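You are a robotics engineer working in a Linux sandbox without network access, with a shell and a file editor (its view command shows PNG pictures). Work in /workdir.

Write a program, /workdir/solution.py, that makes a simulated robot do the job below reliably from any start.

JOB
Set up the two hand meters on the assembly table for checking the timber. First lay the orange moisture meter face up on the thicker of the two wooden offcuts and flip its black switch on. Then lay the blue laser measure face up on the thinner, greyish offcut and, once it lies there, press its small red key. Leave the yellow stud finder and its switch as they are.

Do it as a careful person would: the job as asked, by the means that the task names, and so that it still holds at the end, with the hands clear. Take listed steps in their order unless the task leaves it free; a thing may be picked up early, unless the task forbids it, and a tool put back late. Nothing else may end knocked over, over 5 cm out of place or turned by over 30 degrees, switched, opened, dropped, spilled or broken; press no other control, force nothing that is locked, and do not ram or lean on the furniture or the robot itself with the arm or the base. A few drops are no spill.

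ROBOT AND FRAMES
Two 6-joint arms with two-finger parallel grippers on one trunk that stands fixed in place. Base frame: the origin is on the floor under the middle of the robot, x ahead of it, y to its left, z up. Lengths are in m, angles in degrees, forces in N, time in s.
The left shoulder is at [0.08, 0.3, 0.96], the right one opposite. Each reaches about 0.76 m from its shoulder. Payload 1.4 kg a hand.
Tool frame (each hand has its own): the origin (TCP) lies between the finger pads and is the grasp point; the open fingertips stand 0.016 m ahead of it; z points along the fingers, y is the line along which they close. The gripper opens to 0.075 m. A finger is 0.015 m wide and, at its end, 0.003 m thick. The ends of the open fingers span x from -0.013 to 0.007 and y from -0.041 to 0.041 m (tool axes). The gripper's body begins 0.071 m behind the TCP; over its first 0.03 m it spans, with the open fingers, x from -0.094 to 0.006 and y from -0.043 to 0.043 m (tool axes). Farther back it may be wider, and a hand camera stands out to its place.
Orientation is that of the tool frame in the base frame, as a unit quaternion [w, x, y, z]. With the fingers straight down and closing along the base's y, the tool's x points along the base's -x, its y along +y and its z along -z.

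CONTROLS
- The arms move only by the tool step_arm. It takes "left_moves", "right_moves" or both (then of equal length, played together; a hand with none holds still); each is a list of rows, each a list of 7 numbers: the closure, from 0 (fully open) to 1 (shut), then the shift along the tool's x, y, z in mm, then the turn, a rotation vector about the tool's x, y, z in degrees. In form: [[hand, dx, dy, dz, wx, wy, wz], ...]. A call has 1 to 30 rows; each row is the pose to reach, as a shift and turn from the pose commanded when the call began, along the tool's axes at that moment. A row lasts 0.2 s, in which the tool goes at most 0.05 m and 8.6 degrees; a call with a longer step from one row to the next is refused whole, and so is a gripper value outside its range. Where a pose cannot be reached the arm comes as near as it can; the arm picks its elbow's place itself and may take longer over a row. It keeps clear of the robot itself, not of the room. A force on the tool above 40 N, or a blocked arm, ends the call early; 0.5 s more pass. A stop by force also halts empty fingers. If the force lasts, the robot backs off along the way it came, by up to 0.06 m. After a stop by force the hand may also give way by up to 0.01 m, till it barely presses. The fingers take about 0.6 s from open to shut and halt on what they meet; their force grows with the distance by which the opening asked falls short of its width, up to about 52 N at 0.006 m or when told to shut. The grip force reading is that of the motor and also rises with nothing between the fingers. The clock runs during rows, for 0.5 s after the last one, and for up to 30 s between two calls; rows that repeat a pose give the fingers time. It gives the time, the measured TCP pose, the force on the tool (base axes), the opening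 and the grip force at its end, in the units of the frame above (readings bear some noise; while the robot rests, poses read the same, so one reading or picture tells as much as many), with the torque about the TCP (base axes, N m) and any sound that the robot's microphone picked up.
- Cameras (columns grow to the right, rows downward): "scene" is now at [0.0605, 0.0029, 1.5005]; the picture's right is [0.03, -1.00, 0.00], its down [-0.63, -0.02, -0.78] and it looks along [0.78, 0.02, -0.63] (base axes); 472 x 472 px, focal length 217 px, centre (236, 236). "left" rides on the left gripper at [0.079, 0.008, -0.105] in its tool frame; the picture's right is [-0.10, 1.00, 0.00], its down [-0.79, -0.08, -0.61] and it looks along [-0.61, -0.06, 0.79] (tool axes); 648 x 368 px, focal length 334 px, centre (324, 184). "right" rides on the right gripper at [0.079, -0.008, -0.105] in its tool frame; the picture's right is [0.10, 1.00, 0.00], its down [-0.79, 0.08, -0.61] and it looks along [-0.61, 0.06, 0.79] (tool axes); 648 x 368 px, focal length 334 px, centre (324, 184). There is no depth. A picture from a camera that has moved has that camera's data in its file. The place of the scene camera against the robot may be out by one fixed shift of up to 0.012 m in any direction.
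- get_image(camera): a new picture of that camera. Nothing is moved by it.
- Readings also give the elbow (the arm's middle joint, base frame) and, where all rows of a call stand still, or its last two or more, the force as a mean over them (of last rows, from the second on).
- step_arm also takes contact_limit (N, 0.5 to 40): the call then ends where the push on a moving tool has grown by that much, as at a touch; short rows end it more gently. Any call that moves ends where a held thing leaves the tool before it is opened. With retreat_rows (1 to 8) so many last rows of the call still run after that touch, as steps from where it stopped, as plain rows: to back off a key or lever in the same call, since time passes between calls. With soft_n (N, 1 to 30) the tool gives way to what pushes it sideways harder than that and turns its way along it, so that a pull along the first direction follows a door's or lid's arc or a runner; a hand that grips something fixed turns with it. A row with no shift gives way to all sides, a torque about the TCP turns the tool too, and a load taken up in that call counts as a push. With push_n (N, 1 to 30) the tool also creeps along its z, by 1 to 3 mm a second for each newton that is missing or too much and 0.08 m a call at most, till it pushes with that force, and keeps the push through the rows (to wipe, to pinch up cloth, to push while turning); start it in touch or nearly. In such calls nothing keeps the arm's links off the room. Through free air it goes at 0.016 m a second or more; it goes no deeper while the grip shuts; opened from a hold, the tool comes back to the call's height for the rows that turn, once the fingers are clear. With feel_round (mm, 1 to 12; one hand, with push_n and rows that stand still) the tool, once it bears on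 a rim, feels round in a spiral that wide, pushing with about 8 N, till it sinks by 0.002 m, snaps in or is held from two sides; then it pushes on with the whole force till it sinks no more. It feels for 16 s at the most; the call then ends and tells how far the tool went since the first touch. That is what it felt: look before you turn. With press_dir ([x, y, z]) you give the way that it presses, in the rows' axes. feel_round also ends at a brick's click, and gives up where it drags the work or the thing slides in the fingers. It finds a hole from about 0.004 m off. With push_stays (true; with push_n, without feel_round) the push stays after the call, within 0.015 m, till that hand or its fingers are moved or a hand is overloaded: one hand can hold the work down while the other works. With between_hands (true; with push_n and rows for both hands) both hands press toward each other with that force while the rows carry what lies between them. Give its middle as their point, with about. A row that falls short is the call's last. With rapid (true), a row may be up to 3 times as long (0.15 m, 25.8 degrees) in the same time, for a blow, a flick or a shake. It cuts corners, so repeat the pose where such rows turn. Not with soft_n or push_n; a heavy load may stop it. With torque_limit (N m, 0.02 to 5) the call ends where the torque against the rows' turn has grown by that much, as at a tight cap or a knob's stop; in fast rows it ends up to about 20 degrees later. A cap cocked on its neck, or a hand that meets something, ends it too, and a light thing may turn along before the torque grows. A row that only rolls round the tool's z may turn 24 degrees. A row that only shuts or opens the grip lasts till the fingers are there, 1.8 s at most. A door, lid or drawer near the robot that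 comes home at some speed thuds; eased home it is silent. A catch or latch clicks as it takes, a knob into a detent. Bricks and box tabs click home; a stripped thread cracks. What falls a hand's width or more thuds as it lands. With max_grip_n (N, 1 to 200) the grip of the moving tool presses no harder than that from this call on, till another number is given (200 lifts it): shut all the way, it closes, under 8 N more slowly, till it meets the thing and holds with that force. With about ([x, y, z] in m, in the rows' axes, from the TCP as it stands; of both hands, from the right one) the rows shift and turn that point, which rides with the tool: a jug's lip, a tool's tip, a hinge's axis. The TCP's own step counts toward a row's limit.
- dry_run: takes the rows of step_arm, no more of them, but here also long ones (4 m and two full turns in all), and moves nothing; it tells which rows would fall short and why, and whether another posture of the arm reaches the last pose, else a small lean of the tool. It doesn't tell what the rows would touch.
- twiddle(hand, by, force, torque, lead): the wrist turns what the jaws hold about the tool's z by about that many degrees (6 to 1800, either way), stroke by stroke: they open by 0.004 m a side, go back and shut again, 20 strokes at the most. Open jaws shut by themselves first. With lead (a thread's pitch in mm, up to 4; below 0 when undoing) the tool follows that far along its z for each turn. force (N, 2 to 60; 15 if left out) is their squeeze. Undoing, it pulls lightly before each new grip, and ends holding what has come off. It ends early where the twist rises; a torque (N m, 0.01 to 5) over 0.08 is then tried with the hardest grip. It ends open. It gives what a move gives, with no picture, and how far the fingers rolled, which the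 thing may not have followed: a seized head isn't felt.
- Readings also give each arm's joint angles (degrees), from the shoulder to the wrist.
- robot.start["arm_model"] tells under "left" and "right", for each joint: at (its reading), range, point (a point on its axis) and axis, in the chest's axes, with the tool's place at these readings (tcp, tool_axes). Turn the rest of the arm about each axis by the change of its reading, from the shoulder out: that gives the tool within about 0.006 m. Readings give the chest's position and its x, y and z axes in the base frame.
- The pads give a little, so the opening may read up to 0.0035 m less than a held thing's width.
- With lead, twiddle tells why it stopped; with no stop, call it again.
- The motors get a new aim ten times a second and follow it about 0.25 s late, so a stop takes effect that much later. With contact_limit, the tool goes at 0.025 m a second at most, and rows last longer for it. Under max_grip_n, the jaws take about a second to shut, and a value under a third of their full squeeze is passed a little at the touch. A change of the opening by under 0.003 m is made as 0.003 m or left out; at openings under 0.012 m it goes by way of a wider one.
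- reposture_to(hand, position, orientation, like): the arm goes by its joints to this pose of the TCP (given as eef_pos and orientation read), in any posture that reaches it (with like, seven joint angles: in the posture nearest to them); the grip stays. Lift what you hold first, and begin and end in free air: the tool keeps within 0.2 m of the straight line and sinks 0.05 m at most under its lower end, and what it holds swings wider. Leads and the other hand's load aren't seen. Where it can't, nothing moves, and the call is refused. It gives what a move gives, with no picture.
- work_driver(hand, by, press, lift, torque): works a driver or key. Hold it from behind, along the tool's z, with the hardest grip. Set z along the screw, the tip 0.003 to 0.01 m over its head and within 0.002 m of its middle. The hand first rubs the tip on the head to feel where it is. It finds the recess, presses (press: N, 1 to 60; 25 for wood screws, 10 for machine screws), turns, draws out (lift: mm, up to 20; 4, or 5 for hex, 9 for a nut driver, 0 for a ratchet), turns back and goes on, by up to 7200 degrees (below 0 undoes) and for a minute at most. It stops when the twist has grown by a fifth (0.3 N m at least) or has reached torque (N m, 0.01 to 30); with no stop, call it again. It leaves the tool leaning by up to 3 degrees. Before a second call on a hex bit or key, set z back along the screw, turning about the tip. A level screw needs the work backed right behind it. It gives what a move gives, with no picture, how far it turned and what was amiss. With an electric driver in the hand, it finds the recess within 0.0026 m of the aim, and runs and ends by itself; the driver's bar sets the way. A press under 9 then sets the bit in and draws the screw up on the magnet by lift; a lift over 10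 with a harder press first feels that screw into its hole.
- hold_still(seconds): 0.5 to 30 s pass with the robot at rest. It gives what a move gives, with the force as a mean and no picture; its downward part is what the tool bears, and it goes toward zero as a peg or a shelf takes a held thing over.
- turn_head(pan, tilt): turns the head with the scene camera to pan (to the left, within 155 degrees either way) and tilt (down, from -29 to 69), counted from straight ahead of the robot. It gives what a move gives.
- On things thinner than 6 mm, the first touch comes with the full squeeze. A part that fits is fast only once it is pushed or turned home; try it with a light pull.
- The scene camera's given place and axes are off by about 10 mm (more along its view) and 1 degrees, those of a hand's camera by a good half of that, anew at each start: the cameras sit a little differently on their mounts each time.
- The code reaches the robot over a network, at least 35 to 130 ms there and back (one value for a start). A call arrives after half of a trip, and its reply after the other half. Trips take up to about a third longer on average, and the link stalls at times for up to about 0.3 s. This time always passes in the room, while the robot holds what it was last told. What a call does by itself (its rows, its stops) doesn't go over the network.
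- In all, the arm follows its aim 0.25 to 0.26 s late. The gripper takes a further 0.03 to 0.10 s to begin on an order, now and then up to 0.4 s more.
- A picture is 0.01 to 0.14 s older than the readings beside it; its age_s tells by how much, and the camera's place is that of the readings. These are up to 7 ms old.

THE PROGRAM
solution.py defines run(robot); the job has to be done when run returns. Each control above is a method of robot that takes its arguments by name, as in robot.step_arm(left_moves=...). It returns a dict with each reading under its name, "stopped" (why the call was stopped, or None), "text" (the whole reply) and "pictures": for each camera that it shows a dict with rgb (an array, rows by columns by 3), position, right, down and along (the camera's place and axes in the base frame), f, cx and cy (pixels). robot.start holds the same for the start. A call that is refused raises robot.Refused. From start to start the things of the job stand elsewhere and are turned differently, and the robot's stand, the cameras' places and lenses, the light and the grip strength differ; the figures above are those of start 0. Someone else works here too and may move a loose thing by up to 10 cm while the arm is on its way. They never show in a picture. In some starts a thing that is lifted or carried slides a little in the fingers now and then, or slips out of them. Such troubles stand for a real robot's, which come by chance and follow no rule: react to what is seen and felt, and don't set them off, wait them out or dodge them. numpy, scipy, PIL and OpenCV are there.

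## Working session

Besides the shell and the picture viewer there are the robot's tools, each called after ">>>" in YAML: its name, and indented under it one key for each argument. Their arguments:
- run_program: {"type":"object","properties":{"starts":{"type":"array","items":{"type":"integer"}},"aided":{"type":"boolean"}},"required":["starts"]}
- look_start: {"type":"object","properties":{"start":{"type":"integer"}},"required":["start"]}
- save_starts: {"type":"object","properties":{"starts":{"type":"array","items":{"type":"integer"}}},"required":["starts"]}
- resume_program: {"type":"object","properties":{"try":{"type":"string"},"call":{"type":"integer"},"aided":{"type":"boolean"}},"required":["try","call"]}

Start 0 reads:
t: 0.0
left_eef_pos: [0.3067, 0.3001, 0.8849]
left_orientation: [0.003, 0.004, 1.0, 0.004]
left_ft_force: [-0.8, -1.0, 0.5]
left_ft_torque: [-0.03, 0.06, 0.0]
left_finger_gap: 0.075
left_gripper_force: 0.0
left_joint angles: [0.3, 7.9, 0.0, 118.3, 53.5, 90.3, -0.3]
left_elbow: [0.116, 0.3, 1.2221]
right_eef_pos: [0.399, -0.2983, 0.8843]
right_orientation: [0.004, -0.003, 1.0, 0.003]
right_ft_force: [-0.6, -0.3, 0.6]
right_ft_torque: [-0.02, -0.01, 0.02]
right_finger_gap: 0.075
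right_gripper_force: 0.0
right_joint angles: [0.1, 26.7, 0.0, 93.3, 59.4, 89.6, -0.3]
right_elbow: [0.1989, -0.3, 1.1959]
chest position: [-0.0001, 0.0001, 0.96]
chest axes: [[1.0, 0.0, 0.0], [0.0, 1.0, 0.0], [0.0, 0.0, 1.0]]
head pan, tilt: [1.6, 39.1]
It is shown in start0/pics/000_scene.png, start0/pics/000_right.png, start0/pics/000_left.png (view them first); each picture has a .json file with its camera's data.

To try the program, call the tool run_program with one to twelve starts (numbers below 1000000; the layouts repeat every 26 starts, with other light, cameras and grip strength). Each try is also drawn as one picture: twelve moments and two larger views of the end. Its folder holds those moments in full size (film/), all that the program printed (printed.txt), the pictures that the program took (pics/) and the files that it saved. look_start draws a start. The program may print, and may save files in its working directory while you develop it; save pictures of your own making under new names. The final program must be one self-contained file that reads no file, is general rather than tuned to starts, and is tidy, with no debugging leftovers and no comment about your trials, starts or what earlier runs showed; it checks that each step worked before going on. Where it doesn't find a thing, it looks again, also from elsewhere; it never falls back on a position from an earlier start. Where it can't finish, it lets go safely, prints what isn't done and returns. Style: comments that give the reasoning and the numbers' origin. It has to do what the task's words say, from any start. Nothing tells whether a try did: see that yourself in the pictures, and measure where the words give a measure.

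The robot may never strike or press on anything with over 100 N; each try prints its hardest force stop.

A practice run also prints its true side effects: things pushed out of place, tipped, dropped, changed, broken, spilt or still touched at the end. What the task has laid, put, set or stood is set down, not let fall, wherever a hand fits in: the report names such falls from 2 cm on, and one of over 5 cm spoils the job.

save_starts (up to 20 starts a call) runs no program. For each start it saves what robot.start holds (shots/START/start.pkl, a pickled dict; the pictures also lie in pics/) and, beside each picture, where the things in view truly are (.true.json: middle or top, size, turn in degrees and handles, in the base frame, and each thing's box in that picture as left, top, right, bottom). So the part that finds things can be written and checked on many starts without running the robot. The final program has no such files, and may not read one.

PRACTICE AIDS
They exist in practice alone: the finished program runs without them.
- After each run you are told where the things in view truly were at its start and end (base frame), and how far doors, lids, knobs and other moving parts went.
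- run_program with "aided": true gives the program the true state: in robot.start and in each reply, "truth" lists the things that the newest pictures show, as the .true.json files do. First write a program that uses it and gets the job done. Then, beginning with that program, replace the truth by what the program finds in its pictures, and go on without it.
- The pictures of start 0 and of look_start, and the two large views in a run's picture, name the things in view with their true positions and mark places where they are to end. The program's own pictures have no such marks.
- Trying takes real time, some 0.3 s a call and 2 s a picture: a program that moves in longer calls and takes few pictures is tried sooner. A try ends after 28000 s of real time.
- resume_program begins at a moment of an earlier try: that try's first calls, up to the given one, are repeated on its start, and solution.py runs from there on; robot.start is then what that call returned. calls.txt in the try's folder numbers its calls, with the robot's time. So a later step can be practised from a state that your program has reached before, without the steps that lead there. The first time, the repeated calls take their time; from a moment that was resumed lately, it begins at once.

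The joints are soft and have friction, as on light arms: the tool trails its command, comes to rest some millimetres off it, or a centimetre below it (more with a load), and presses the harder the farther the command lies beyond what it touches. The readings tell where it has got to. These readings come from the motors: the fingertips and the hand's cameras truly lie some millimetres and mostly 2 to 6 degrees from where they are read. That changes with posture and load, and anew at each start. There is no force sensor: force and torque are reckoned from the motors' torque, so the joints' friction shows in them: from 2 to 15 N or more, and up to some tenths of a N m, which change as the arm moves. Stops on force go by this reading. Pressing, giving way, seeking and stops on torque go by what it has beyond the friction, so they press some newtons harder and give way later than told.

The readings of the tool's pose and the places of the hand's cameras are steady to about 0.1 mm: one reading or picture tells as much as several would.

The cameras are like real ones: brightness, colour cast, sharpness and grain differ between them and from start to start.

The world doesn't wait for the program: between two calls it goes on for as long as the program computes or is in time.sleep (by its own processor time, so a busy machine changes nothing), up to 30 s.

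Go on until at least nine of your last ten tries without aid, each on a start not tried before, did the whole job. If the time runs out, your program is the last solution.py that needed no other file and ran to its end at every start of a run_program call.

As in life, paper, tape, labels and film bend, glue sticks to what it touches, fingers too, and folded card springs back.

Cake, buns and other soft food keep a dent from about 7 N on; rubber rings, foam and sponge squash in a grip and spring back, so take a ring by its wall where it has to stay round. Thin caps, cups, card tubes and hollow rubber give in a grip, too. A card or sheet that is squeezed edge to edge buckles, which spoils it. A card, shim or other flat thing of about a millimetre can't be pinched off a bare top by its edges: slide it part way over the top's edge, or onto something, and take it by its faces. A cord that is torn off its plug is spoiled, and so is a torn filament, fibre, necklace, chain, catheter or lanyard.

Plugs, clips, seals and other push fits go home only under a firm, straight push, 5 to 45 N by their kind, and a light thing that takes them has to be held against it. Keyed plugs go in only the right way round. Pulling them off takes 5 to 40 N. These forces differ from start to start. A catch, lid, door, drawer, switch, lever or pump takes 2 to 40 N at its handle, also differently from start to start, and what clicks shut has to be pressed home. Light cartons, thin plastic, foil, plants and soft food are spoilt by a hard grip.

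```bash
cd /workdir; ls -laR . | head -50; cat start0/pics/*.json; nproc; free -g; python3 -c "import sys, cv2, scipy, numpy; print(sys.version, cv2.__version__, scipy.__version__, numpy.__version__)"; pip list 2>/dev/null
```

```text
.:
total 16
drwxr-xr-x  4 agent agent 4096 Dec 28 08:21 .
drwxr-xr-x 22 root  root  4096 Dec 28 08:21 ..
drwxr-xr-x  2 agent agent 4096 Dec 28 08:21 pics
drwxr-xr-x  3 agent agent 4096 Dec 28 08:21 start0

./pics:
total 8
drwxr-xr-x 2 agent agent 4096 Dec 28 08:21 .
drwxr-xr-x 4 agent agent 4096 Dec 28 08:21 ..

./start0:
total 12
drwxr-xr-x 3 agent agent 4096 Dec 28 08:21 .
drwxr-xr-x 4 agent agent 4096 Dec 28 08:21 ..
drwxr-xr-x 2 agent agent 4096 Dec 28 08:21 pics

./start0/pics:
total 1024
drwxr-xr-x 2 agent agent   4096 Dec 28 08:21 .
drwxr-xr-x 3 agent agent   4096 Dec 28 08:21 ..
-rw-r--r-- 1 agent agent    199 Jan  1  1970 000_left.json
-rw-r--r-- 1 agent agent 354488 Jan  1  1970 000_left.png
-rw-r--r-- 1 agent agent    198 Jan  1  1970 000_right.json
-rw-r--r-- 1 agent agent 295178 Jan  1  1970 000_right.png
-rw-r--r-- 1 agent agent    197 Jan  1  1970 000_scene.json
-rw-r--r-- 1 agent agent 371061 Jan  1  1970 000_scene.png
{"position": [0.2268, 0.3084, 0.9898], "right": [0.1065, 0.9944, 0.0055], "down": [0.7834, -0.0873, 0.6154], "along": [0.6123, -0.0612, -0.7882], "f": 333.8, "cx": 324.0, "cy": 184.0, "age_s": 0.046}{"position": [0.3186, -0.3076, 0.9882], "right": [-0.1045, 0.9946, 0.0055], "down": [0.7812, 0.0786, 0.6194], "along": [0.6155, 0.069, -0.7851], "f": 333.8, "cx": 324.0, "cy": 184.0, "age_s": 0.023}{"position": [0.0605, 0.0029, 1.5005], "right": [0.0273, -0.9996, 0.0], "down": [-0.6308, -0.0173, -0.7757], "along": [0.7755, 0.0212, -0.631], "f": 217.4, "cx": 236.0, "cy": 236.0, "age_s": 0.031}2
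               total        used        free      shared  buff/cache   available
Mem:               3           0           3           0           0           3
Swap:              0           0           0
3.13.15 (main, Aug  5 2026, 12:25:43) [GCC 15.3.0] 4.12.0 1.16.1 2.3.5
```

View /workdir/start0/pics/000_scene.png

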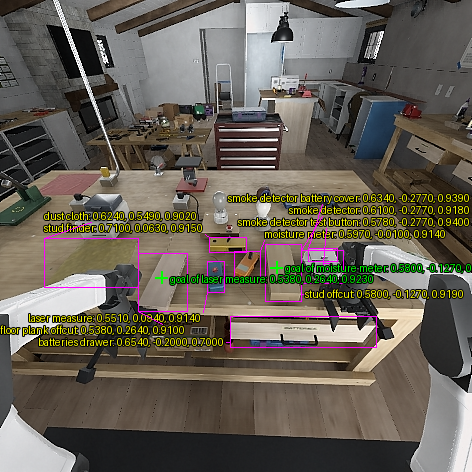

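View /workdir/start0/pics/000_right.png

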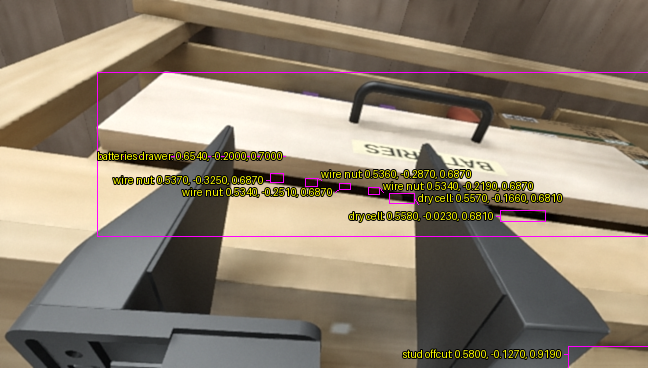

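View /workdir/start0/pics/000_left.png

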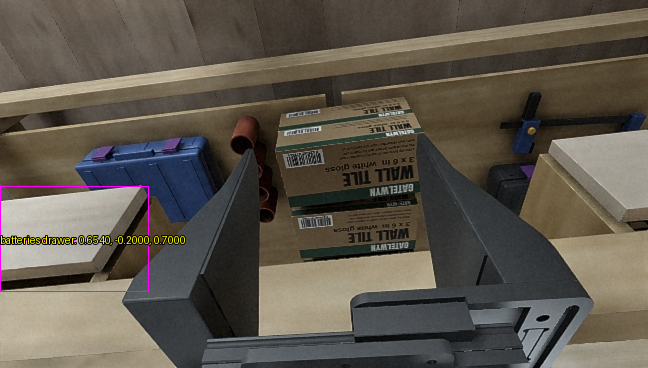

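>>> save_starts:
  starts: [0,1,2,3,4,5,6,7,8,9,10,11,12,13,14,15,16,17,18,19]

```text
shots/0: start.pkl, pics/000_scene.true.json, pics/000_right.true.json, pics/000_left.true.json
shots/1: start.pkl, pics/000_scene.true.json, pics/000_right.true.json, pics/000_left.true.json
shots/2: start.pkl, pics/000_scene.true.json, pics/000_right.true.json, pics/000_left.true.json
shots/3: start.pkl, pics/000_scene.true.json, pics/000_right.true.json, pics/000_left.true.json
shots/4: start.pkl, pics/000_scene.true.json, pics/000_right.true.json, pics/000_left.true.json
shots/5: start.pkl, pics/000_scene.true.json, pics/000_right.true.json, pics/000_left.true.json
shots/6: start.pkl, pics/000_scene.true.json, pics/000_right.true.json, pics/000_left.true.json
shots/7: start.pkl, pics/000_scene.true.json, pics/000_right.true.json, pics/000_left.true.json
shots/8: start.pkl, pics/000_scene.true.json, pics/000_right.true.json, pics/000_left.true.json
shots/9: start.pkl, pics/000_scene.true.json, pics/000_right.true.json, pics/000_left.true.json
shots/10: start.pkl, pics/000_scene.true.json, pics/000_right.true.json, pics/000_left.true.json
shots/11: start.pkl, pics/000_scene.true.json, pics/000_right.true.json, pics/000_left.true.json
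shots/12: start.pkl, pics/000_scene.true.json, pics/000_right.true.json, pics/000_left.true.json
shots/13: start.pkl, pics/000_scene.true.json, pics/000_right.true.json, pics/000_left.true.json
shots/14: start.pkl, pics/000_scene.true.json, pics/000_right.true.json, pics/000_left.true.json
shots/15: start.pkl, pics/000_scene.true.json, pics/000_right.true.json, pics/000_left.true.json
shots/16: start.pkl, pics/000_scene.true.json, pics/000_right.true.json, pics/000_left.true.json
shots/17: start.pkl, pics/000_scene.true.json, pics/000_right.true.json, pics/000_left.true.json
shots/18: start.pkl, pics/000_scene.true.json, pics/000_right.true.json, pics/000_left.true.json
shots/19: start.pkl, pics/000_scene.true.json, pics/000_right.true.json, pics/000_left.true.json
```

>>> look_start:
  start: 1

```text
t: 0.0
left_eef_pos: [0.396, 0.3004, 0.8881]
left_orientation: [-0.003, 0.003, 1.0, 0.003]
left_ft_force: [-0.4, 0.3, -0.3]
left_ft_torque: [0.01, 0.03, -0.01]
left_finger_gap: 0.075
left_gripper_force: 0.0
left_joint angles: [0.2, 26.6, 0.0, 92.8, 60.9, 90.4, -0.2]
left_elbow: [0.198, 0.3, 1.1961]
right_eef_pos: [0.3968, -0.2992, 0.8857]
right_orientation: [0.001, -0.005, 1.0, -0.003]
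right_ft_force: [-0.2, -0.7, -0.4]
right_ft_torque: [0.02, 0.02, 0.02]
right_finger_gap: 0.075
right_gripper_force: 0.0
right_joint angles: [0.3, 26.6, 0.0, 93.3, 60.0, 90.3, -0.3]
right_elbow: [0.198, -0.299, 1.196]
chest position: [0.0001, -0.0, 0.9599]
chest axes: [[1.0, 0.0, 0.0], [0.0, 1.0, 0.0], [0.0, 0.0, 1.0]]
head pan, tilt: [11.6, 46.1]
pictures: runs/002_start1/pics/000_scene.png, runs/002_start1/pics/000_right.png, runs/002_start1/pics/000_left.png
```

```bash
cd /workdir; ls -R shots/0 runs; cat shots/0/pics/000_scene.true.json; python3 -c "
import pickle
s=pickle.load(open('shots/0/start.pkl','rb'))
for k,v in s.items():
    if k=='pictures':
        for c,p in v.items(): print(c,{a:(b if a!='rgb' else b.shape) for a,b in p.items()})
    else: print(k,repr(v))
"
```

```text
runs:
002_start1

runs/002_start1:
pics

runs/002_start1/pics:
000_left.json
000_left.png
000_right.json
000_right.png
000_scene.json
000_scene.png

shots/0:
pics
start.pkl

shots/0/pics:
000_left.json
000_left.png
000_left.true.json
000_right.json
000_right.png
000_right.true.json
000_scene.json
000_scene.png
000_scene.true.json
{"time_s": 0.0, "things": [{"name": "moisture meter", "centre": [0.597, -0.01, 0.914], "size": [0.048, 0.134, 0.028], "yaw": 62.0, "tilt": 0, "foot_top_z": [0.9, 0.928], "box": [234, 251, 260, 281]}, {"name": "stud offcut", "centre": [0.58, -0.127, 0.919], "size": [0.22, 0.089, 0.038], "yaw": 0.0, "tilt": 0, "foot_top_z": [0.9, 0.938], "box": [265, 244, 301, 301]}, {"name": "laser measure", "centre": [0.551, 0.094, 0.914], "size": [0.05, 0.115, 0.028], "yaw": 99.0, "tilt": 0, "foot_top_z": [0.9, 0.928], "box": [207, 261, 224, 292]}, {"name": "floor plank offcut", "centre": [0.538, 0.264, 0.91], "size": [0.22, 0.089, 0.02], "yaw": 176.0, "tilt": 0, "foot_top_z":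 [0.9, 0.92], "box": [138, 253, 187, 311]}, {"name": "stud finder", "centre": [0.71, 0.063, 0.915], "size": [0.06, 0.14, 0.03], "yaw": 0.0, "tilt": 0, "foot_top_z": [0.9, 0.93], "box": [209, 237, 246, 252]}, {"name": "smoke detector test button", "centre": [0.578, -0.277, 0.94], "handles": [[0.578, -0.277, 0.944]], "moves": "slides", "axis": [0.0, 0.0, -1.0], "now": -0.0, "shut_open": [0.0, 0.004], "box": [323, 263, 330, 269]}, {"name": "smoke detector", "centre": [0.61, -0.277, 0.918], "size": [0.136, 0.135, 0.036], "yaw": -90.0, "tilt": 0, "foot_top_z": [0.9, 0.936], "box": [301, 250, 343, 283]}, {"name": "smoke detector battery cover", "centre": [0.634, -0.277, 0.939], "handles": [[0.612, -0.277, 0.947]], "moves": "turns", "axis": [0.0, 1.0, 0.0], "pivot": [0.667, -0.277, 0.938], "now": -0.0, "shut_open": [0.0, 110.0], "box": [308, 248, 337, 261]}, {"name": "wire nut", "centre": [0.536, -0.287, 0.687], "size": [0.017, 0.017, 0.026], "yaw": -73.0, "tilt": 0, "foot_top_z": [0.674, 0.7]}, {"name": "wire nut", "centre": [0.537, -0.325, 0.687], "size": [0.017, 0.017, 0.026], "yaw": -104.0, "tilt": 0, "foot_top_z": [0.674, 0.7]}, {"name": "wire nut", "centre": [0.534, -0.251, 0.687], "size": [0.017, 0.017, 0.026], "yaw": -81.0, "tilt": 0, "foot_top_z": [0.674, 0.7]}, {"name": "wire nut", "centre": [0.534, -0.219, 0.687], "size": [0.017, 0.017, 0.026], "yaw": -90.0, "tilt": 0, "foot_top_z": [0.674, 0.7]}, {"name": "dry cell", "centre": [0.557, -0.166, 0.681], "size": [0.05, 0.014, 0.014], "yaw": -89.0, "tilt": 0, "foot_top_z": [0.674, 0.688]}, {"name": "batteries drawer", "centre": [0.654, -0.2, 0.7], "handles": [[0.423, -0.2, 0.705]], "moves": "slides", "axis": [-1.0, 0.0, 0.0], "now": 0.0, "shut_open": [0.0, 0.34], "box": [230, 316, 376, 347]}, {"name": "dry cell", "centre":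 [0.558, -0.023, 0.681], "size": [0.05, 0.014, 0.014], "yaw": -86.0, "tilt": 0, "foot_top_z": [0.674, 0.688]}, {"name": "dust cloth", "centre": [0.624, 0.549, 0.902], "corners": [[0.747, 0.437, 0.901], [0.735, 0.672, 0.901], [0.494, 0.666, 0.901], [0.505, 0.427, 0.902]], "top_z": 0.914, "own_corners": [[0.494, 0.666, 0.901], [0.505, 0.427, 0.902], [0.747, 0.437, 0.901], [0.735, 0.672, 0.901]], "lies_open": 1.0, "box": [44, 238, 138, 287]}]}stopped None
text 't: 0.0\nleft_eef_pos: [0.3067, 0.3001, 0.8849]\nleft_orientation: [0.003, 0.004, 1.0, 0.004]\nleft_ft_force: [-0.8, -1.0, 0.5]\nleft_ft_torque: [-0.03, 0.06, 0.0]\nleft_finger_gap: 0.075\nleft_gripper_force: 0.0\nleft_joint angles: [0.3, 7.9, 0.0, 118.3, 53.5, 90.3, -0.3]\nleft_elbow: [0.116, 0.3, 1.2221]\nright_eef_pos: [0.399, -0.2983, 0.8843]\nright_orientation: [0.004, -0.003, 1.0, 0.003]\nright_ft_force: [-0.6, -0.3, 0.6]\nright_ft_torque: [-0.02, -0.01, 0.02]\nright_finger_gap: 0.075\nright_gripper_force: 0.0\nright_joint angles: [0.1, 26.7, 0.0, 93.3, 59.4, 89.6, -0.3]\nright_elbow: [0.1989, -0.3, 1.1959]\nchest position: [-0.0001, 0.0001, 0.96]\nchest axes: [[1.0, 0.0, 0.0], [0.0, 1.0, 0.0], [0.0, 0.0, 1.0]]\nhead pan, tilt: [1.6, 39.1]'
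t 0.0
left_eef_pos [0.3067, 0.3001, 0.8849]
left_orientation [0.003, 0.004, 1.0, 0.004]
left_ft_force [-0.8, -1.0, 0.5]
left_ft_torque [-0.03, 0.06, 0.0]
left_finger_gap 0.075
left_gripper_force 0.0
left_joint angles [0.3, 7.9, 0.0, 118.3, 53.5, 90.3, -0.3]
left_elbow [0.116, 0.3, 1.2221]
right_eef_pos [0.399, -0.2983, 0.8843]
right_orientation [0.004, -0.003, 1.0, 0.003]
right_ft_force [-0.6, -0.3, 0.6]
right_ft_torque [-0.02, -0.01, 0.02]
right_finger_gap 0.075
right_gripper_force 0.0
right_joint angles [0.1, 26.7, 0.0, 93.3, 59.4, 89.6, -0.3]
right_elbow [0.1989, -0.3, 1.1959]
chest position [-0.0001, 0.0001, 0.96]
chest axes [[1.0, 0.0, 0.0], [0.0, 1.0, 0.0], [0.0, 0.0, 1.0]]
head pan, tilt [1.6, 39.1]
scene {'position': array([0.0605, 0.0029, 1.5005]), 'right': array([ 0.0273, -0.9996,  0.    ]), 'down': array([-0.6308, -0.0173, -0.7757]), 'along': array([ 0.7755,  0.0212, -0.631 ]), 'f': 217.4, 'cx': 236.0, 'cy': 236.0, 'age_s': 0.031, 'rgb': (472, 472, 3)}
right {'position': array([ 0.3186, -0.3076,  0.9882]), 'right': array([-0.1045,  0.9946,  0.0055]), 'down': array([0.7812, 0.0786, 0.6194]), 'along': array([ 0.6155,  0.069 , -0.7851]), 'f': 333.8, 'cx': 324.0, 'cy': 184.0, 'age_s': 0.023, 'rgb': (368, 648, 3)}
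left {'position': array([0.2268, 0.3084, 0.9898]), 'right': array([0.1065, 0.9944, 0.0055]), 'down': array([ 0.7834, -0.0873,  0.6154]), 'along': array([ 0.6123, -0.0612, -0.7882]), 'f': 333.8, 'cx': 324.0, 'cy': 184.0, 'age_s': 0.046, 'rgb': (368, 648, 3)}
arm_model {'left': {'at': [0.26, 7.88, 0.0, 118.28, 53.54, 90.35, -0.29], 'range': [[-148.0, 173.0], [-88.0, 118.0], [0.0, 0.0], [2.0, 175.0], [-88.0, 88.0], [2.0, 178.0], [-118.0, 118.0]], 'point': [[0.06, 0.3, -0.0409], [0.08, 0.2999, 0.0], [0.08, 0.2999, 0.0], [0.1162, 0.2997, 0.2615], [0.3494, 0.2987, 0.1654], [0.3893, 0.2985, 0.0916], [0.35, 0.2989, 0.0561]], 'axis': [[0.0, 0.0, -1.0], [0.0045, 1.0, 0.0], [0.0, 0.0, 0.0], [0.0045, 1.0, 0.0], [0.0045, 1.0, 0.0], [1.0, -0.0045, 0.0052], [-0.0052, -0.0061, 1.0]], 'slides': [False, False, False, False, False, False, False], 'tcp': [0.3067, 0.3001, -0.0752], 'tool_axes': [[-0.9999, 0.0095, -0.0052], [0.0094, 0.9999, 0.0061], [0.0052, 0.0061, -1.0]]}, 'right': {'at': [0.12, 26.71, 0.0, 93.31, 59.44, 89.59, -0.26], 'range': [[-148.0, 173.0], [-88.0, 118.0], [0.0, 0.0], [2.0, 175.0], [-88.0, 88.0], [2.0, 178.0], [-118.0, 118.0]], 'point': [[0.06, -0.3, -0.0409], [0.08, -0.2999, 0.0], [0.08, -0.2999, 0.0], [0.1987, -0.2997, 0.2358], [0.4408, -0.2992, 0.1652], [0.481, -0.2992, 0.0915], [0.4418, -0.299, 0.0559]], 'axis': [[0.0, 0.0, 1.0], [-0.002, 1.0, 0.0], [0.0, 0.0, 0.0], [-0.002, 1.0, 0.0], [-0.002, 1.0, 0.0], [-1.0, -0.002, -0.0093], [0.0093, 0.0073, -0.9999]], 'slides': [False, False, False, False, False, False, False], 'tcp': [0.3991, -0.2983, -0.0755], 'tool_axes': [[-0.9999, -0.0066, -0.0093], [-0.0066, 1.0, 0.0072], [0.0093, 0.0073, -0.9999]]}}
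```

View /workdir/runs/002_start1/pics/000_scene.png

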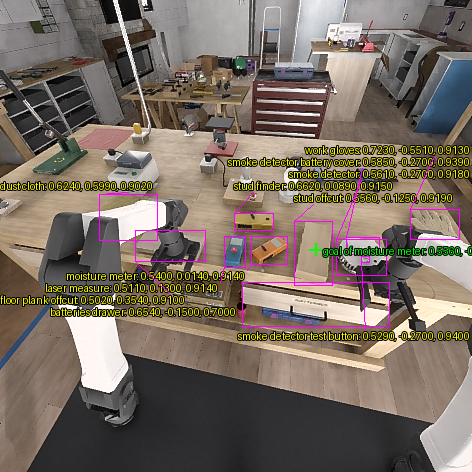

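>>> save_starts:
  starts: [20,21,22,23,24,25,26,27,28,29,30,31,32,33,34,35,36,37,38,39]

```text
shots/20: start.pkl, pics/000_scene.true.json, pics/000_right.true.json, pics/000_left.true.json
shots/21: start.pkl, pics/000_scene.true.json, pics/000_right.true.json, pics/000_left.true.json
shots/22: start.pkl, pics/000_scene.true.json, pics/000_right.true.json, pics/000_left.true.json
shots/23: start.pkl, pics/000_scene.true.json, pics/000_right.true.json, pics/000_left.true.json
shots/24: start.pkl, pics/000_scene.true.json, pics/000_right.true.json, pics/000_left.true.json
shots/25: start.pkl, pics/000_scene.true.json, pics/000_right.true.json, pics/000_left.true.json
shots/26: start.pkl, pics/000_scene.true.json, pics/000_right.true.json, pics/000_left.true.json
shots/27: start.pkl, pics/000_scene.true.json, pics/000_right.true.json, pics/000_left.true.json
shots/28: start.pkl, pics/000_scene.true.json, pics/000_right.true.json, pics/000_left.true.json
shots/29: start.pkl, pics/000_scene.true.json, pics/000_right.true.json, pics/000_left.true.json
shots/30: start.pkl, pics/000_scene.true.json, pics/000_right.true.json, pics/000_left.true.json
shots/31: start.pkl, pics/000_scene.true.json, pics/000_right.true.json, pics/000_left.true.json
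shots/32: start.pkl, pics/000_scene.true.json, pics/000_right.true.json, pics/000_left.true.json
shots/33: start.pkl, pics/000_scene.true.json, pics/000_right.true.json, pics/000_left.true.json
shots/34: start.pkl, pics/000_scene.true.json, pics/000_right.true.json, pics/000_left.true.json
shots/35: start.pkl, pics/000_scene.true.json, pics/000_right.true.json, pics/000_left.true.json
shots/36: start.pkl, pics/000_scene.true.json, pics/000_right.true.json, pics/000_left.true.json
shots/37: start.pkl, pics/000_scene.true.json, pics/000_right.true.json, pics/000_left.true.json
shots/38: start.pkl, pics/000_scene.true.json, pics/000_right.true.json, pics/000_left.true.json
shots/39: start.pkl, pics/000_scene.true.json, pics/000_right.true.json, pics/000_left.true.json
```

```bash
cd /workdir; cat > tab.py <<'E'
import json,pickle,glob
names=set()
for i in range(40):
    t={}
    for c in ['scene','left','right']:
        for x in json.load(open(f'shots/{i}/pics/000_{c}.true.json'))['things']:
            t[x['name']]=x; names.add(x['name'])
    s=pickle.load(open(f'shots/{i}/start.pkl','rb'))
    o=f'{i:2d} '
    for n in ['moisture meter','stud offcut','laser measure','floor plank offcut','stud finder','smoke detector']:
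        x=t.get(n)
        o+=(f"{n[:6]} {x['centre'][0]:.3f} {x['centre'][1]:6.3f} {x['centre'][2]:.3f} {x['yaw']:4.0f} | " if x else f'{n} none | ')
    print(o)
    print('    ',[t[n]['size'] for n in ['moisture meter','stud offcut','laser measure','floor plank offcut','stud finder'] if n in t], s['left_eef_pos'],s['right_eef_pos'],s['head pan, tilt'],s['pictures']['scene']['f'],s['pictures']['left']['f'],s['chest position'])
print(names)
E
python3 tab.py
python3 - <<'E'
from PIL import Image
import numpy as np
for k in range(2):
    M=Image.new('RGB',(472*4,472*3))
    for i in range(12):
        M.paste(Image.open(f'/workdir/shots/{i+12*k}/pics/000_scene.png'),((i%4)*472,(i//4)*472))
    M.save(f'/workdir/m{k}.png')
E
```

```text
 0 moistu 0.597 -0.010 0.914   62 | stud o 0.580 -0.127 0.919    0 | laser  0.551  0.094 0.914   99 | floor  0.538  0.264 0.910  176 | stud f 0.710  0.063 0.915    0 | smoke  0.610 -0.277 0.918  -90 | 
     [[0.048, 0.134, 0.028], [0.22, 0.089, 0.038], [0.05, 0.115, 0.028], [0.22, 0.089, 0.02], [0.06, 0.14, 0.03]] [0.3067, 0.3001, 0.8849] [0.399, -0.2983, 0.8843] [1.6, 39.1] 217.4 333.8 [-0.0001, 0.0001, 0.96]
 1 moistu 0.540  0.014 0.914 -133 | stud o 0.556 -0.125 0.919  172 | laser  0.511  0.130 0.914  -90 | floor  0.502  0.354 0.910  -91 | stud f 0.662  0.089 0.915 -175 | smoke  0.561 -0.270 0.918  -90 | 
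     [[0.048, 0.134, 0.028], [0.22, 0.089, 0.038], [0.05, 0.115, 0.028], [0.22, 0.089, 0.02], [0.06, 0.14, 0.03]] [0.396, 0.3004, 0.8881] [0.3968, -0.2992, 0.8857] [11.6, 46.1] 227.3 333.8 [0.0001, -0.0, 0.9599]
 2 moistu 0.560 -0.005 0.914  108 | stud o 0.563 -0.136 0.919    8 | laser  0.603  0.151 0.914 -102 | floor  0.658  0.305 0.910  160 | stud f 0.723  0.022 0.915   -3 | smoke  0.610 -0.290 0.918  -90 | 
     [[0.048, 0.134, 0.028], [0.22, 0.089, 0.038], [0.05, 0.115, 0.028], [0.22, 0.089, 0.02], [0.06, 0.14, 0.03]] [0.3964, 0.2972, 0.8859] [0.3973, -0.3023, 0.8844] [13.4, 49.8] 190.8 333.8 [-0.0, 0.0, 0.96]
 3 moistu 0.498 -0.005 0.914   89 | stud o 0.548 -0.118 0.919  178 | laser  0.541  0.144 0.914  -25 | floor  0.602  0.287 0.910 -167 | stud f 0.684  0.113 0.915 -147 | smoke  0.568 -0.270 0.918  -90 | 
     [[0.048, 0.134, 0.028], [0.22, 0.089, 0.038], [0.05, 0.115, 0.028], [0.22, 0.089, 0.02], [0.06, 0.14, 0.03]] [0.3977, 0.3026, 0.8863] [0.3979, -0.3, 0.8854] [2.3, 39.8] 188.4 333.8 [0.0001, 0.0, 0.9601]
 4 moistu 0.539 -0.040 0.914  171 | stud o 0.530 -0.170 0.919    0 | laser  0.501  0.118 0.914 -107 | floor  0.602  0.255 0.910    7 | stud f 0.682 -0.025 0.915 -152 | smoke  0.560 -0.320 0.918  -90 | 
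     [[0.048, 0.134, 0.028], [0.22, 0.089, 0.038], [0.05, 0.115, 0.028], [0.22, 0.089, 0.02], [0.06, 0.14, 0.03]] [0.3979, 0.3005, 0.8864] [0.3938, -0.3002, 0.8853] [-0.2, 55.8] 182.5 333.8 [0.0, 0.0002, 0.96]
 5 moistu 0.627 -0.153 0.914   76 | stud o 0.574 -0.275 0.919  172 | laser  0.523 -0.040 0.914  -68 | floor  0.508  0.136 0.910  -72 | stud f 0.745 -0.165 0.915   -3 | smoke  0.610 -0.472 0.918  -90 | 
     [[0.048, 0.134, 0.028], [0.22, 0.089, 0.038], [0.05, 0.115, 0.028], [0.22, 0.089, 0.02], [0.06, 0.14, 0.03]] [0.3988, 0.3011, 0.8855] [0.3065, -0.3014, 0.8844] [-9.4, 46.3] 199.1 333.8 [-0.0001, -0.0001, 0.96]
 6 moistu 0.518 -0.066 0.914   78 | stud o 0.590 -0.193 0.919    2 | laser  0.536  0.066 0.914 -111 | floor  0.587  0.292 0.910  127 | stud f 0.725 -0.055 0.915  -43 | smoke  0.610 -0.373 0.918  -90 | 
     [[0.048, 0.134, 0.028], [0.22, 0.089, 0.038], [0.05, 0.115, 0.028], [0.22, 0.089, 0.02], [0.06, 0.14, 0.03]] [0.3965, 0.2998, 0.8843] [0.3058, -0.3003, 0.8841] [9.6, 41.9] 205.1 333.8 [-0.0, -0.0, 0.9601]
 7 moistu 0.561  0.084 0.914  -93 | stud o 0.673 -0.054 0.919  165 | laser  0.500  0.189 0.914 -133 | floor  0.675  0.353 0.910 -167 | stud f 0.698  0.149 0.915    4 | smoke  0.610 -0.231 0.918  -90 | 
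     [[0.048, 0.134, 0.028], [0.22, 0.089, 0.038], [0.05, 0.115, 0.028], [0.22, 0.089, 0.02], [0.06, 0.14, 0.03]] [0.3939, 0.2987, 0.8879] [0.3981, -0.2993, 0.8853] [12.0, 49.2] 211.3 333.8 [0.0001, 0.0, 0.9598]
 8 moistu 0.554 -0.025 0.914  129 | stud o 0.554 -0.170 0.919    0 | laser  0.592  0.101 0.914  -74 | floor  0.614  0.240 0.910    2 | stud f 0.725 -0.011 0.915 -166 | smoke  0.584 -0.320 0.918  -90 | 
     [[0.048, 0.134, 0.028], [0.22, 0.089, 0.038], [0.05, 0.115, 0.028], [0.22, 0.089, 0.02], [0.06, 0.14, 0.03]] [0.397, 0.3031, 0.8854] [0.3973, -0.3001, 0.8846] [10.7, 41.1] 197.6 333.8 [0.0001, -0.0, 0.96]
 9 moistu 0.578 -0.063 0.914  -81 | stud o 0.639 -0.192 0.919   -3 | laser  0.594  0.036 0.914   90 | floor  0.687  0.179 0.910  155 | stud f 0.763 -0.049 0.915  -14 | smoke  0.660 -0.357 0.918  -90 | 
     [[0.048, 0.134, 0.028], [0.22, 0.089, 0.038], [0.05, 0.115, 0.028], [0.22, 0.089, 0.02], [0.06, 0.14, 0.03]] [0.397, 0.3006, 0.8856] [0.3983, -0.3034, 0.8843] [5.8, 46.3] 242.0 333.8 [-0.0, -0.0, 0.9598]
10 moistu 0.617  0.050 0.914  -90 | stud o 0.617 -0.050 0.919 -177 | laser  0.614  0.147 0.914 -120 | floor  0.654  0.310 0.910   -4 | stud f 0.757  0.129 0.915  -21 | smoke  0.660 -0.230 0.918  -90 | 
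     [[0.048, 0.134, 0.028], [0.22, 0.089, 0.038], [0.05, 0.115, 0.028], [0.22, 0.089, 0.02], [0.06, 0.14, 0.03]] [0.3993, 0.2993, 0.8855] [0.3977, -0.3008, 0.8845] [18.1, 44.8] 233.1 333.8 [0.0, -0.0002, 0.96]
11 moistu 0.541  0.025 0.914 -102 | stud o 0.567 -0.117 0.919 -170 | laser  0.563  0.159 0.914   80 | floor  0.642  0.325 0.910  179 | stud f 0.699  0.116 0.915 -151 | smoke  0.610 -0.288 0.918  -90 | 
     [[0.048, 0.134, 0.028], [0.22, 0.089, 0.038], [0.05, 0.115, 0.028], [0.22, 0.089, 0.02], [0.06, 0.14, 0.03]] [0.3974, 0.3031, 0.8866] [0.3977, -0.3, 0.8848] [13.3, 43.6] 184.3 333.8 [-0.0, -0.0002, 0.9601]
12 moistu 0.559 -0.115 0.914   87 | stud o 0.650 -0.246 0.919    3 | laser  0.627 -0.005 0.914  128 | floor  0.601  0.184 0.910  -33 | stud f 0.771 -0.067 0.915   90 | smoke  0.660 -0.398 0.918  -90 | 
     [[0.048, 0.134, 0.028], [0.22, 0.089, 0.038], [0.05, 0.115, 0.028], [0.22, 0.089, 0.02], [0.06, 0.14, 0.03]] [0.3979, 0.3012, 0.8856] [0.3981, -0.2973, 0.8841] [8.2, 53.8] 176.1 333.8 [-0.0001, -0.0, 0.9599]
13 moistu 0.510  0.096 0.914   53 | stud o 0.551 -0.060 0.919 -173 | laser  0.469  0.245 0.914  178 | floor  0.658  0.354 0.910 -175 | stud f 0.704  0.139 0.915 -168 | smoke  0.610 -0.218 0.918  -90 | 
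     [[0.048, 0.134, 0.028], [0.22, 0.089, 0.038], [0.05, 0.115, 0.028], [0.22, 0.089, 0.02], [0.06, 0.14, 0.03]] [0.3052, 0.3003, 0.8864] [0.3983, -0.2997, 0.8855] [14.1, 42.9] 226.6 333.8 [-0.0, -0.0003, 0.9599]
14 moistu 0.617  0.046 0.914  -90 | stud o 0.676 -0.068 0.919    0 | laser  0.559  0.139 0.914  130 | floor  0.650  0.328 0.910 -159 | stud f 0.733  0.190 0.915  -82 | smoke  0.660 -0.234 0.918  -90 | 
     [[0.048, 0.134, 0.028], [0.22, 0.089, 0.038], [0.05, 0.115, 0.028], [0.22, 0.089, 0.02], [0.06, 0.14, 0.03]] [0.3974, 0.3015, 0.8855] [0.3977, -0.3007, 0.8845] [7.7, 50.8] 232.6 333.8 [0.0, -0.0001, 0.9601]
15 moistu 0.639  0.038 0.914  108 | stud o 0.630 -0.075 0.919    0 | laser  0.570  0.217 0.914   92 | floor  0.683  0.356 0.910  174 | stud f 0.748  0.181 0.915 -157 | smoke  0.660 -0.225 0.918  -90 | 
     [[0.048, 0.134, 0.028], [0.22, 0.089, 0.038], [0.05, 0.115, 0.028], [0.22, 0.089, 0.02], [0.06, 0.14, 0.03]] [0.3969, 0.2983, 0.8866] [0.3976, -0.3025, 0.8841] [2.4, 42.3] 241.9 333.8 [-0.0001, -0.0001, 0.9601]
16 moistu 0.567  0.073 0.914  -90 | stud o 0.663 -0.033 0.919  177 | laser  0.559  0.152 0.914  -75 | floor  0.577  0.290 0.910 -169 | stud f 0.690  0.136 0.915  174 | smoke  0.610 -0.207 0.918  -90 | 
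     [[0.048, 0.134, 0.028], [0.22, 0.089, 0.038], [0.05, 0.115, 0.028], [0.22, 0.089, 0.02], [0.06, 0.14, 0.03]] [0.3975, 0.3001, 0.8843] [0.3965, -0.3008, 0.8842] [19.6, 42.5] 200.8 333.8 [-0.0001, 0.0001, 0.9598]
17 moistu 0.491  0.026 0.914    0 | stud o 0.569 -0.126 0.919  177 | laser  0.509  0.139 0.914  -82 | floor  0.569  0.280 0.910 -150 | stud f 0.652  0.044 0.915   31 | smoke  0.610 -0.269 0.918  -90 | 
     [[0.048, 0.134, 0.028], [0.22, 0.089, 0.038], [0.05, 0.115, 0.028], [0.22, 0.089, 0.02], [0.06, 0.14, 0.03]] [0.3068, 0.3003, 0.8849] [0.3975, -0.2989, 0.8846] [14.8, 56.9] 226.6 333.8 [0.0002, -0.0001, 0.96]
18 moistu 0.527  0.078 0.914   93 | stud o 0.580 -0.043 0.919    0 | laser  0.545  0.184 0.914 -120 | floor  0.540  0.335 0.910  164 | stud f 0.725  0.203 0.915  -11 | smoke  0.610 -0.193 0.918  -90 | 
     [[0.048, 0.134, 0.028], [0.22, 0.089, 0.038], [0.05, 0.115, 0.028], [0.22, 0.089, 0.02], [0.06, 0.14, 0.03]] [0.3063, 0.2993, 0.8853] [0.3974, -0.3002, 0.8843] [10.8, 51.8] 207.9 333.8 [-0.0, -0.0, 0.9601]
19 moistu 0.567  0.047 0.914  -90 | stud o 0.584 -0.055 0.919   -4 | laser  0.525  0.144 0.914  122 | floor  0.639  0.288 0.910   -4 | stud f 0.793  0.183 0.915   88 | smoke  0.610 -0.233 0.918  -90 | 
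     [[0.048, 0.134, 0.028], [0.22, 0.089, 0.038], [0.05, 0.115, 0.028], [0.22, 0.089, 0.02], [0.06, 0.14, 0.03]] [0.3936, 0.2981, 0.8908] [0.3976, -0.3031, 0.8844] [14.7, 54.9] 189.6 333.8 [-0.0001, -0.0, 0.9602]
20 moistu 0.554  0.077 0.914   69 | stud o 0.621 -0.067 0.919   16 | laser  0.513  0.213 0.914   96 | floor  0.591  0.343 0.910    5 | stud f 0.704  0.143 0.915  157 | smoke  0.610 -0.238 0.918  -90 | 
     [[0.048, 0.134, 0.028], [0.22, 0.089, 0.038], [0.05, 0.115, 0.028], [0.22, 0.089, 0.02], [0.06, 0.14, 0.03]] [0.3941, 0.2986, 0.891] [0.3982, -0.3001, 0.885] [14.2, 38.0] 199.5 333.8 [-0.0, 0.0, 0.96]
21 moistu 0.528 -0.035 0.914 -138 | stud o 0.547 -0.189 0.919  179 | laser  0.520  0.090 0.914  110 | floor  0.646  0.221 0.910 -180 | stud f 0.692  0.051 0.915  -29 | smoke  0.610 -0.328 0.918  -90 | 
     [[0.048, 0.134, 0.028], [0.22, 0.089, 0.038], [0.05, 0.115, 0.028], [0.22, 0.089, 0.02], [0.06, 0.14, 0.03]] [0.3971, 0.3007, 0.8865] [0.3984, -0.3028, 0.8859] [-5.3, 53.7] 215.9 333.8 [0.0003, 0.0, 0.96]
22 moistu 0.594  0.028 0.914  -55 | stud o 0.580 -0.101 0.919    0 | laser  0.507  0.132 0.914  -80 | floor  0.691  0.293 0.910 -143 | stud f 0.729  0.063 0.915 -179 | smoke  0.610 -0.251 0.918  -90 | 
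     [[0.048, 0.134, 0.028], [0.22, 0.089, 0.038], [0.05, 0.115, 0.028], [0.22, 0.089, 0.02], [0.06, 0.14, 0.03]] [0.3941, 0.3015, 0.8875] [0.3997, -0.2996, 0.8847] [2.5, 47.0] 232.0 333.8 [0.0002, 0.0, 0.9602]
23 moistu 0.570  0.024 0.914 -135 | stud o 0.531 -0.109 0.919  177 | laser  0.578  0.172 0.914  -64 | floor  0.585  0.313 0.910 -170 | stud f 0.702 -0.036 0.915  171 | smoke  0.610 -0.262 0.918  -90 | 
     [[0.048, 0.134, 0.028], [0.22, 0.089, 0.038], [0.05, 0.115, 0.028], [0.22, 0.089, 0.02], [0.06, 0.14, 0.03]] [0.3983, 0.2999, 0.8862] [0.3967, -0.3003, 0.8851] [5.6, 46.8] 238.3 333.8 [0.0, -0.0, 0.9599]
24 moistu 0.573  0.022 0.914  -83 | stud o 0.580 -0.077 0.919    0 | laser  0.607  0.151 0.914  -44 | floor  0.592  0.387 0.910   -7 | stud f 0.710  0.113 0.915    0 | smoke  0.610 -0.227 0.918  -90 | 
     [[0.048, 0.134, 0.028], [0.22, 0.089, 0.038], [0.05, 0.115, 0.028], [0.22, 0.089, 0.02], [0.06, 0.14, 0.03]] [0.3976, 0.2997, 0.8848] [0.3967, -0.3031, 0.8843] [10.2, 46.9] 205.3 333.8 [-0.0, 0.0001, 0.9599]
25 moistu 0.555 -0.021 0.914 -100 | stud o 0.596 -0.144 0.919    2 | laser  0.508  0.090 0.914   58 | floor  0.569  0.257 0.910    3 | stud f 0.702  0.068 0.915 -156 | smoke  0.610 -0.302 0.918  -90 | 
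     [[0.048, 0.134, 0.028], [0.22, 0.089, 0.038], [0.05, 0.115, 0.028], [0.22, 0.089, 0.02], [0.06, 0.14, 0.03]] [0.3982, 0.297, 0.886] [0.3982, -0.3007, 0.8845] [10.6, 50.7] 199.0 333.8 [0.0001, 0.0, 0.9599]
26 moistu 0.597 -0.010 0.914   62 | stud o 0.580 -0.127 0.919    0 | laser  0.551  0.094 0.914   99 | floor  0.538  0.264 0.910  176 | stud f 0.710  0.063 0.915    0 | smoke  0.610 -0.277 0.918  -90 | 
     [[0.048, 0.134, 0.028], [0.22, 0.089, 0.038], [0.05, 0.115, 0.028], [0.22, 0.089, 0.02], [0.06, 0.14, 0.03]] [0.3066, 0.2988, 0.8847] [0.3987, -0.3031, 0.8844] [3.9, 40.9] 206.7 333.8 [0.0, -0.0001, 0.96]
27 moistu 0.540  0.014 0.914 -133 | stud o 0.556 -0.125 0.919  172 | laser  0.511  0.130 0.914  -90 | floor  0.502  0.354 0.910  -91 | stud f 0.662  0.089 0.915 -175 | smoke  0.561 -0.270 0.918  -90 | 
     [[0.048, 0.134, 0.028], [0.22, 0.089, 0.038], [0.05, 0.115, 0.028], [0.22, 0.089, 0.02], [0.06, 0.14, 0.03]] [0.3958, 0.3003, 0.8882] [0.3968, -0.2993, 0.8859] [14.2, 52.4] 228.6 333.8 [0.0, -0.0, 0.96]
28 moistu 0.560 -0.005 0.914  108 | stud o 0.563 -0.136 0.919    8 | laser  0.603  0.151 0.914 -102 | floor  0.658  0.305 0.910  160 | stud f 0.723  0.022 0.915   -3 | smoke  0.610 -0.290 0.918  -90 | 
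     [[0.048, 0.134, 0.028], [0.22, 0.089, 0.038], [0.05, 0.115, 0.028], [0.22, 0.089, 0.02], [0.06, 0.14, 0.03]] [0.397, 0.299, 0.8861] [0.397, -0.2998, 0.8844] [5.5, 48.7] 179.8 333.8 [0.0, 0.0001, 0.9602]
29 moistu 0.498 -0.005 0.914   89 | stud o 0.548 -0.118 0.919  178 | laser  0.541  0.144 0.914  -25 | floor  0.602  0.287 0.910 -167 | stud f 0.684  0.113 0.915 -147 | smoke  0.568 -0.270 0.918  -90 | 
     [[0.048, 0.134, 0.028], [0.22, 0.089, 0.038], [0.05, 0.115, 0.028], [0.22, 0.089, 0.02], [0.06, 0.14, 0.03]] [0.3974, 0.2998, 0.8856] [0.3979, -0.3, 0.8854] [11.6, 47.3] 201.7 333.8 [0.0002, -0.0, 0.96]
30 moistu 0.539 -0.040 0.914  171 | stud o 0.530 -0.170 0.919    0 | laser  0.501  0.118 0.914 -107 | floor  0.602  0.255 0.910    7 | stud f 0.682 -0.025 0.915 -152 | smoke  0.560 -0.320 0.918  -90 | 
     [[0.048, 0.134, 0.028], [0.22, 0.089, 0.038], [0.05, 0.115, 0.028], [0.22, 0.089, 0.02], [0.06, 0.14, 0.03]] [0.3983, 0.3, 0.8864] [0.3968, -0.2992, 0.8855] [-2.5, 42.4] 204.5 333.8 [-0.0001, -0.0, 0.96]
31 moistu 0.627 -0.153 0.914   76 | stud o 0.574 -0.275 0.919  172 | laser  0.523 -0.040 0.914  -68 | floor  0.508  0.136 0.910  -72 | stud f 0.745 -0.165 0.915   -3 | smoke  0.610 -0.472 0.918  -90 | 
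     [[0.048, 0.134, 0.028], [0.22, 0.089, 0.038], [0.05, 0.115, 0.028], [0.22, 0.089, 0.02], [0.06, 0.14, 0.03]] [0.3988, 0.3036, 0.8853] [0.3065, -0.3022, 0.8845] [-7.0, 47.0] 236.7 333.8 [-0.0, 0.0001, 0.9602]
32 moistu 0.518 -0.066 0.914   78 | stud o 0.590 -0.193 0.919    2 | laser  0.536  0.066 0.914 -111 | floor  0.587  0.292 0.910  127 | stud f 0.725 -0.055 0.915  -43 | smoke  0.610 -0.373 0.918  -90 | 
     [[0.048, 0.134, 0.028], [0.22, 0.089, 0.038], [0.05, 0.115, 0.028], [0.22, 0.089, 0.02], [0.06, 0.14, 0.03]] [0.3965, 0.3026, 0.8853] [0.306, -0.302, 0.8846] [9.4, 39.5] 212.3 333.8 [-0.0001, -0.0002, 0.9599]
33 moistu 0.561  0.084 0.914  -93 | stud o 0.673 -0.054 0.919  165 | laser  0.500  0.189 0.914 -133 | floor  0.675  0.353 0.910 -167 | stud f 0.698  0.149 0.915    4 | smoke  0.610 -0.231 0.918  -90 | 
     [[0.048, 0.134, 0.028], [0.22, 0.089, 0.038], [0.05, 0.115, 0.028], [0.22, 0.089, 0.02], [0.06, 0.14, 0.03]] [0.3947, 0.2998, 0.889] [0.3981, -0.2997, 0.8845] [4.4, 51.6] 207.5 333.8 [-0.0, 0.0001, 0.9601]
34 moistu 0.554 -0.025 0.914  129 | stud o 0.554 -0.170 0.919    0 | laser  0.592  0.101 0.914  -74 | floor  0.614  0.240 0.910    2 | stud f 0.725 -0.011 0.915 -166 | smoke  0.584 -0.320 0.918  -90 | 
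     [[0.048, 0.134, 0.028], [0.22, 0.089, 0.038], [0.05, 0.115, 0.028], [0.22, 0.089, 0.02], [0.06, 0.14, 0.03]] [0.3969, 0.3012, 0.8845] [0.3969, -0.3027, 0.8844] [-6.1, 52.9] 180.1 333.8 [0.0, -0.0, 0.9601]
35 moistu 0.578 -0.063 0.914  -81 | stud o 0.639 -0.192 0.919   -3 | laser  0.594  0.036 0.914   90 | floor  0.687  0.179 0.910  155 | stud f 0.763 -0.049 0.915  -14 | smoke  0.660 -0.357 0.918  -90 | 
     [[0.048, 0.134, 0.028], [0.22, 0.089, 0.038], [0.05, 0.115, 0.028], [0.22, 0.089, 0.02], [0.06, 0.14, 0.03]] [0.3972, 0.2999, 0.8857] [0.3983, -0.3031, 0.8843] [7.6, 36.5] 188.0 333.8 [-0.0001, -0.0, 0.9599]
36 moistu 0.617  0.050 0.914  -90 | stud o 0.617 -0.050 0.919 -177 | laser  0.614  0.147 0.914 -120 | floor  0.654  0.310 0.910   -4 | stud f 0.757  0.129 0.915  -21 | smoke  0.660 -0.230 0.918  -90 | 
     [[0.048, 0.134, 0.028], [0.22, 0.089, 0.038], [0.05, 0.115, 0.028], [0.22, 0.089, 0.02], [0.06, 0.14, 0.03]] [0.3987, 0.2995, 0.8847] [0.3978, -0.2989, 0.884] [6.1, 55.4] 243.4 333.8 [-0.0, 0.0002, 0.9598]
37 moistu 0.541  0.025 0.914 -102 | stud o 0.567 -0.117 0.919 -170 | laser  0.563  0.159 0.914   80 | floor  0.642  0.325 0.910  179 | stud f 0.699  0.116 0.915 -151 | smoke  0.610 -0.288 0.918  -90 | 
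     [[0.048, 0.134, 0.028], [0.22, 0.089, 0.038], [0.05, 0.115, 0.028], [0.22, 0.089, 0.02], [0.06, 0.14, 0.03]] [0.3979, 0.2981, 0.8863] [0.3974, -0.3031, 0.8843] [6.0, 52.9] 228.3 333.8 [-0.0001, 0.0002, 0.96]
38 moistu 0.559 -0.115 0.914   87 | stud o 0.650 -0.246 0.919    3 | laser  0.627 -0.005 0.914  128 | floor  0.601  0.184 0.910  -33 | stud f 0.771 -0.067 0.915   90 | smoke  0.660 -0.398 0.918  -90 | 
     [[0.048, 0.134, 0.028], [0.22, 0.089, 0.038], [0.05, 0.115, 0.028], [0.22, 0.089, 0.02], [0.06, 0.14, 0.03]] [0.3978, 0.2995, 0.8857] [0.3979, -0.3008, 0.8847] [-5.5, 40.8] 190.8 333.8 [0.0001, -0.0, 0.96]
39 moistu 0.510  0.096 0.914   53 | stud o 0.551 -0.060 0.919 -173 | laser  0.469  0.245 0.914  178 | floor  0.658  0.354 0.910 -175 | stud f 0.704  0.139 0.915 -168 | smoke  0.610 -0.218 0.918  -90 | 
     [[0.048, 0.134, 0.028], [0.22, 0.089, 0.038], [0.05, 0.115, 0.028], [0.22, 0.089, 0.02], [0.06, 0.14, 0.03]] [0.3059, 0.2976, 0.8853] [0.3977, -0.3033, 0.8849] [3.8, 41.3] 185.7 333.8 [-0.0001, 0.0, 0.9598]
{'smoke detector battery cover', 'moisture meter', 'batteries drawer', 'wood dowel', 'magnetic catch', 'wire nut', 'floor plank offcut', 'smoke detector test button', 'tag printer print button', 'laser measure', 'moisture meter switch', 'stud offcut', 'stud finder', 'smoke detector', 'nine volt battery', 'work gloves', 'stud finder switch', 'dust cloth', 'dry cell'}
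```

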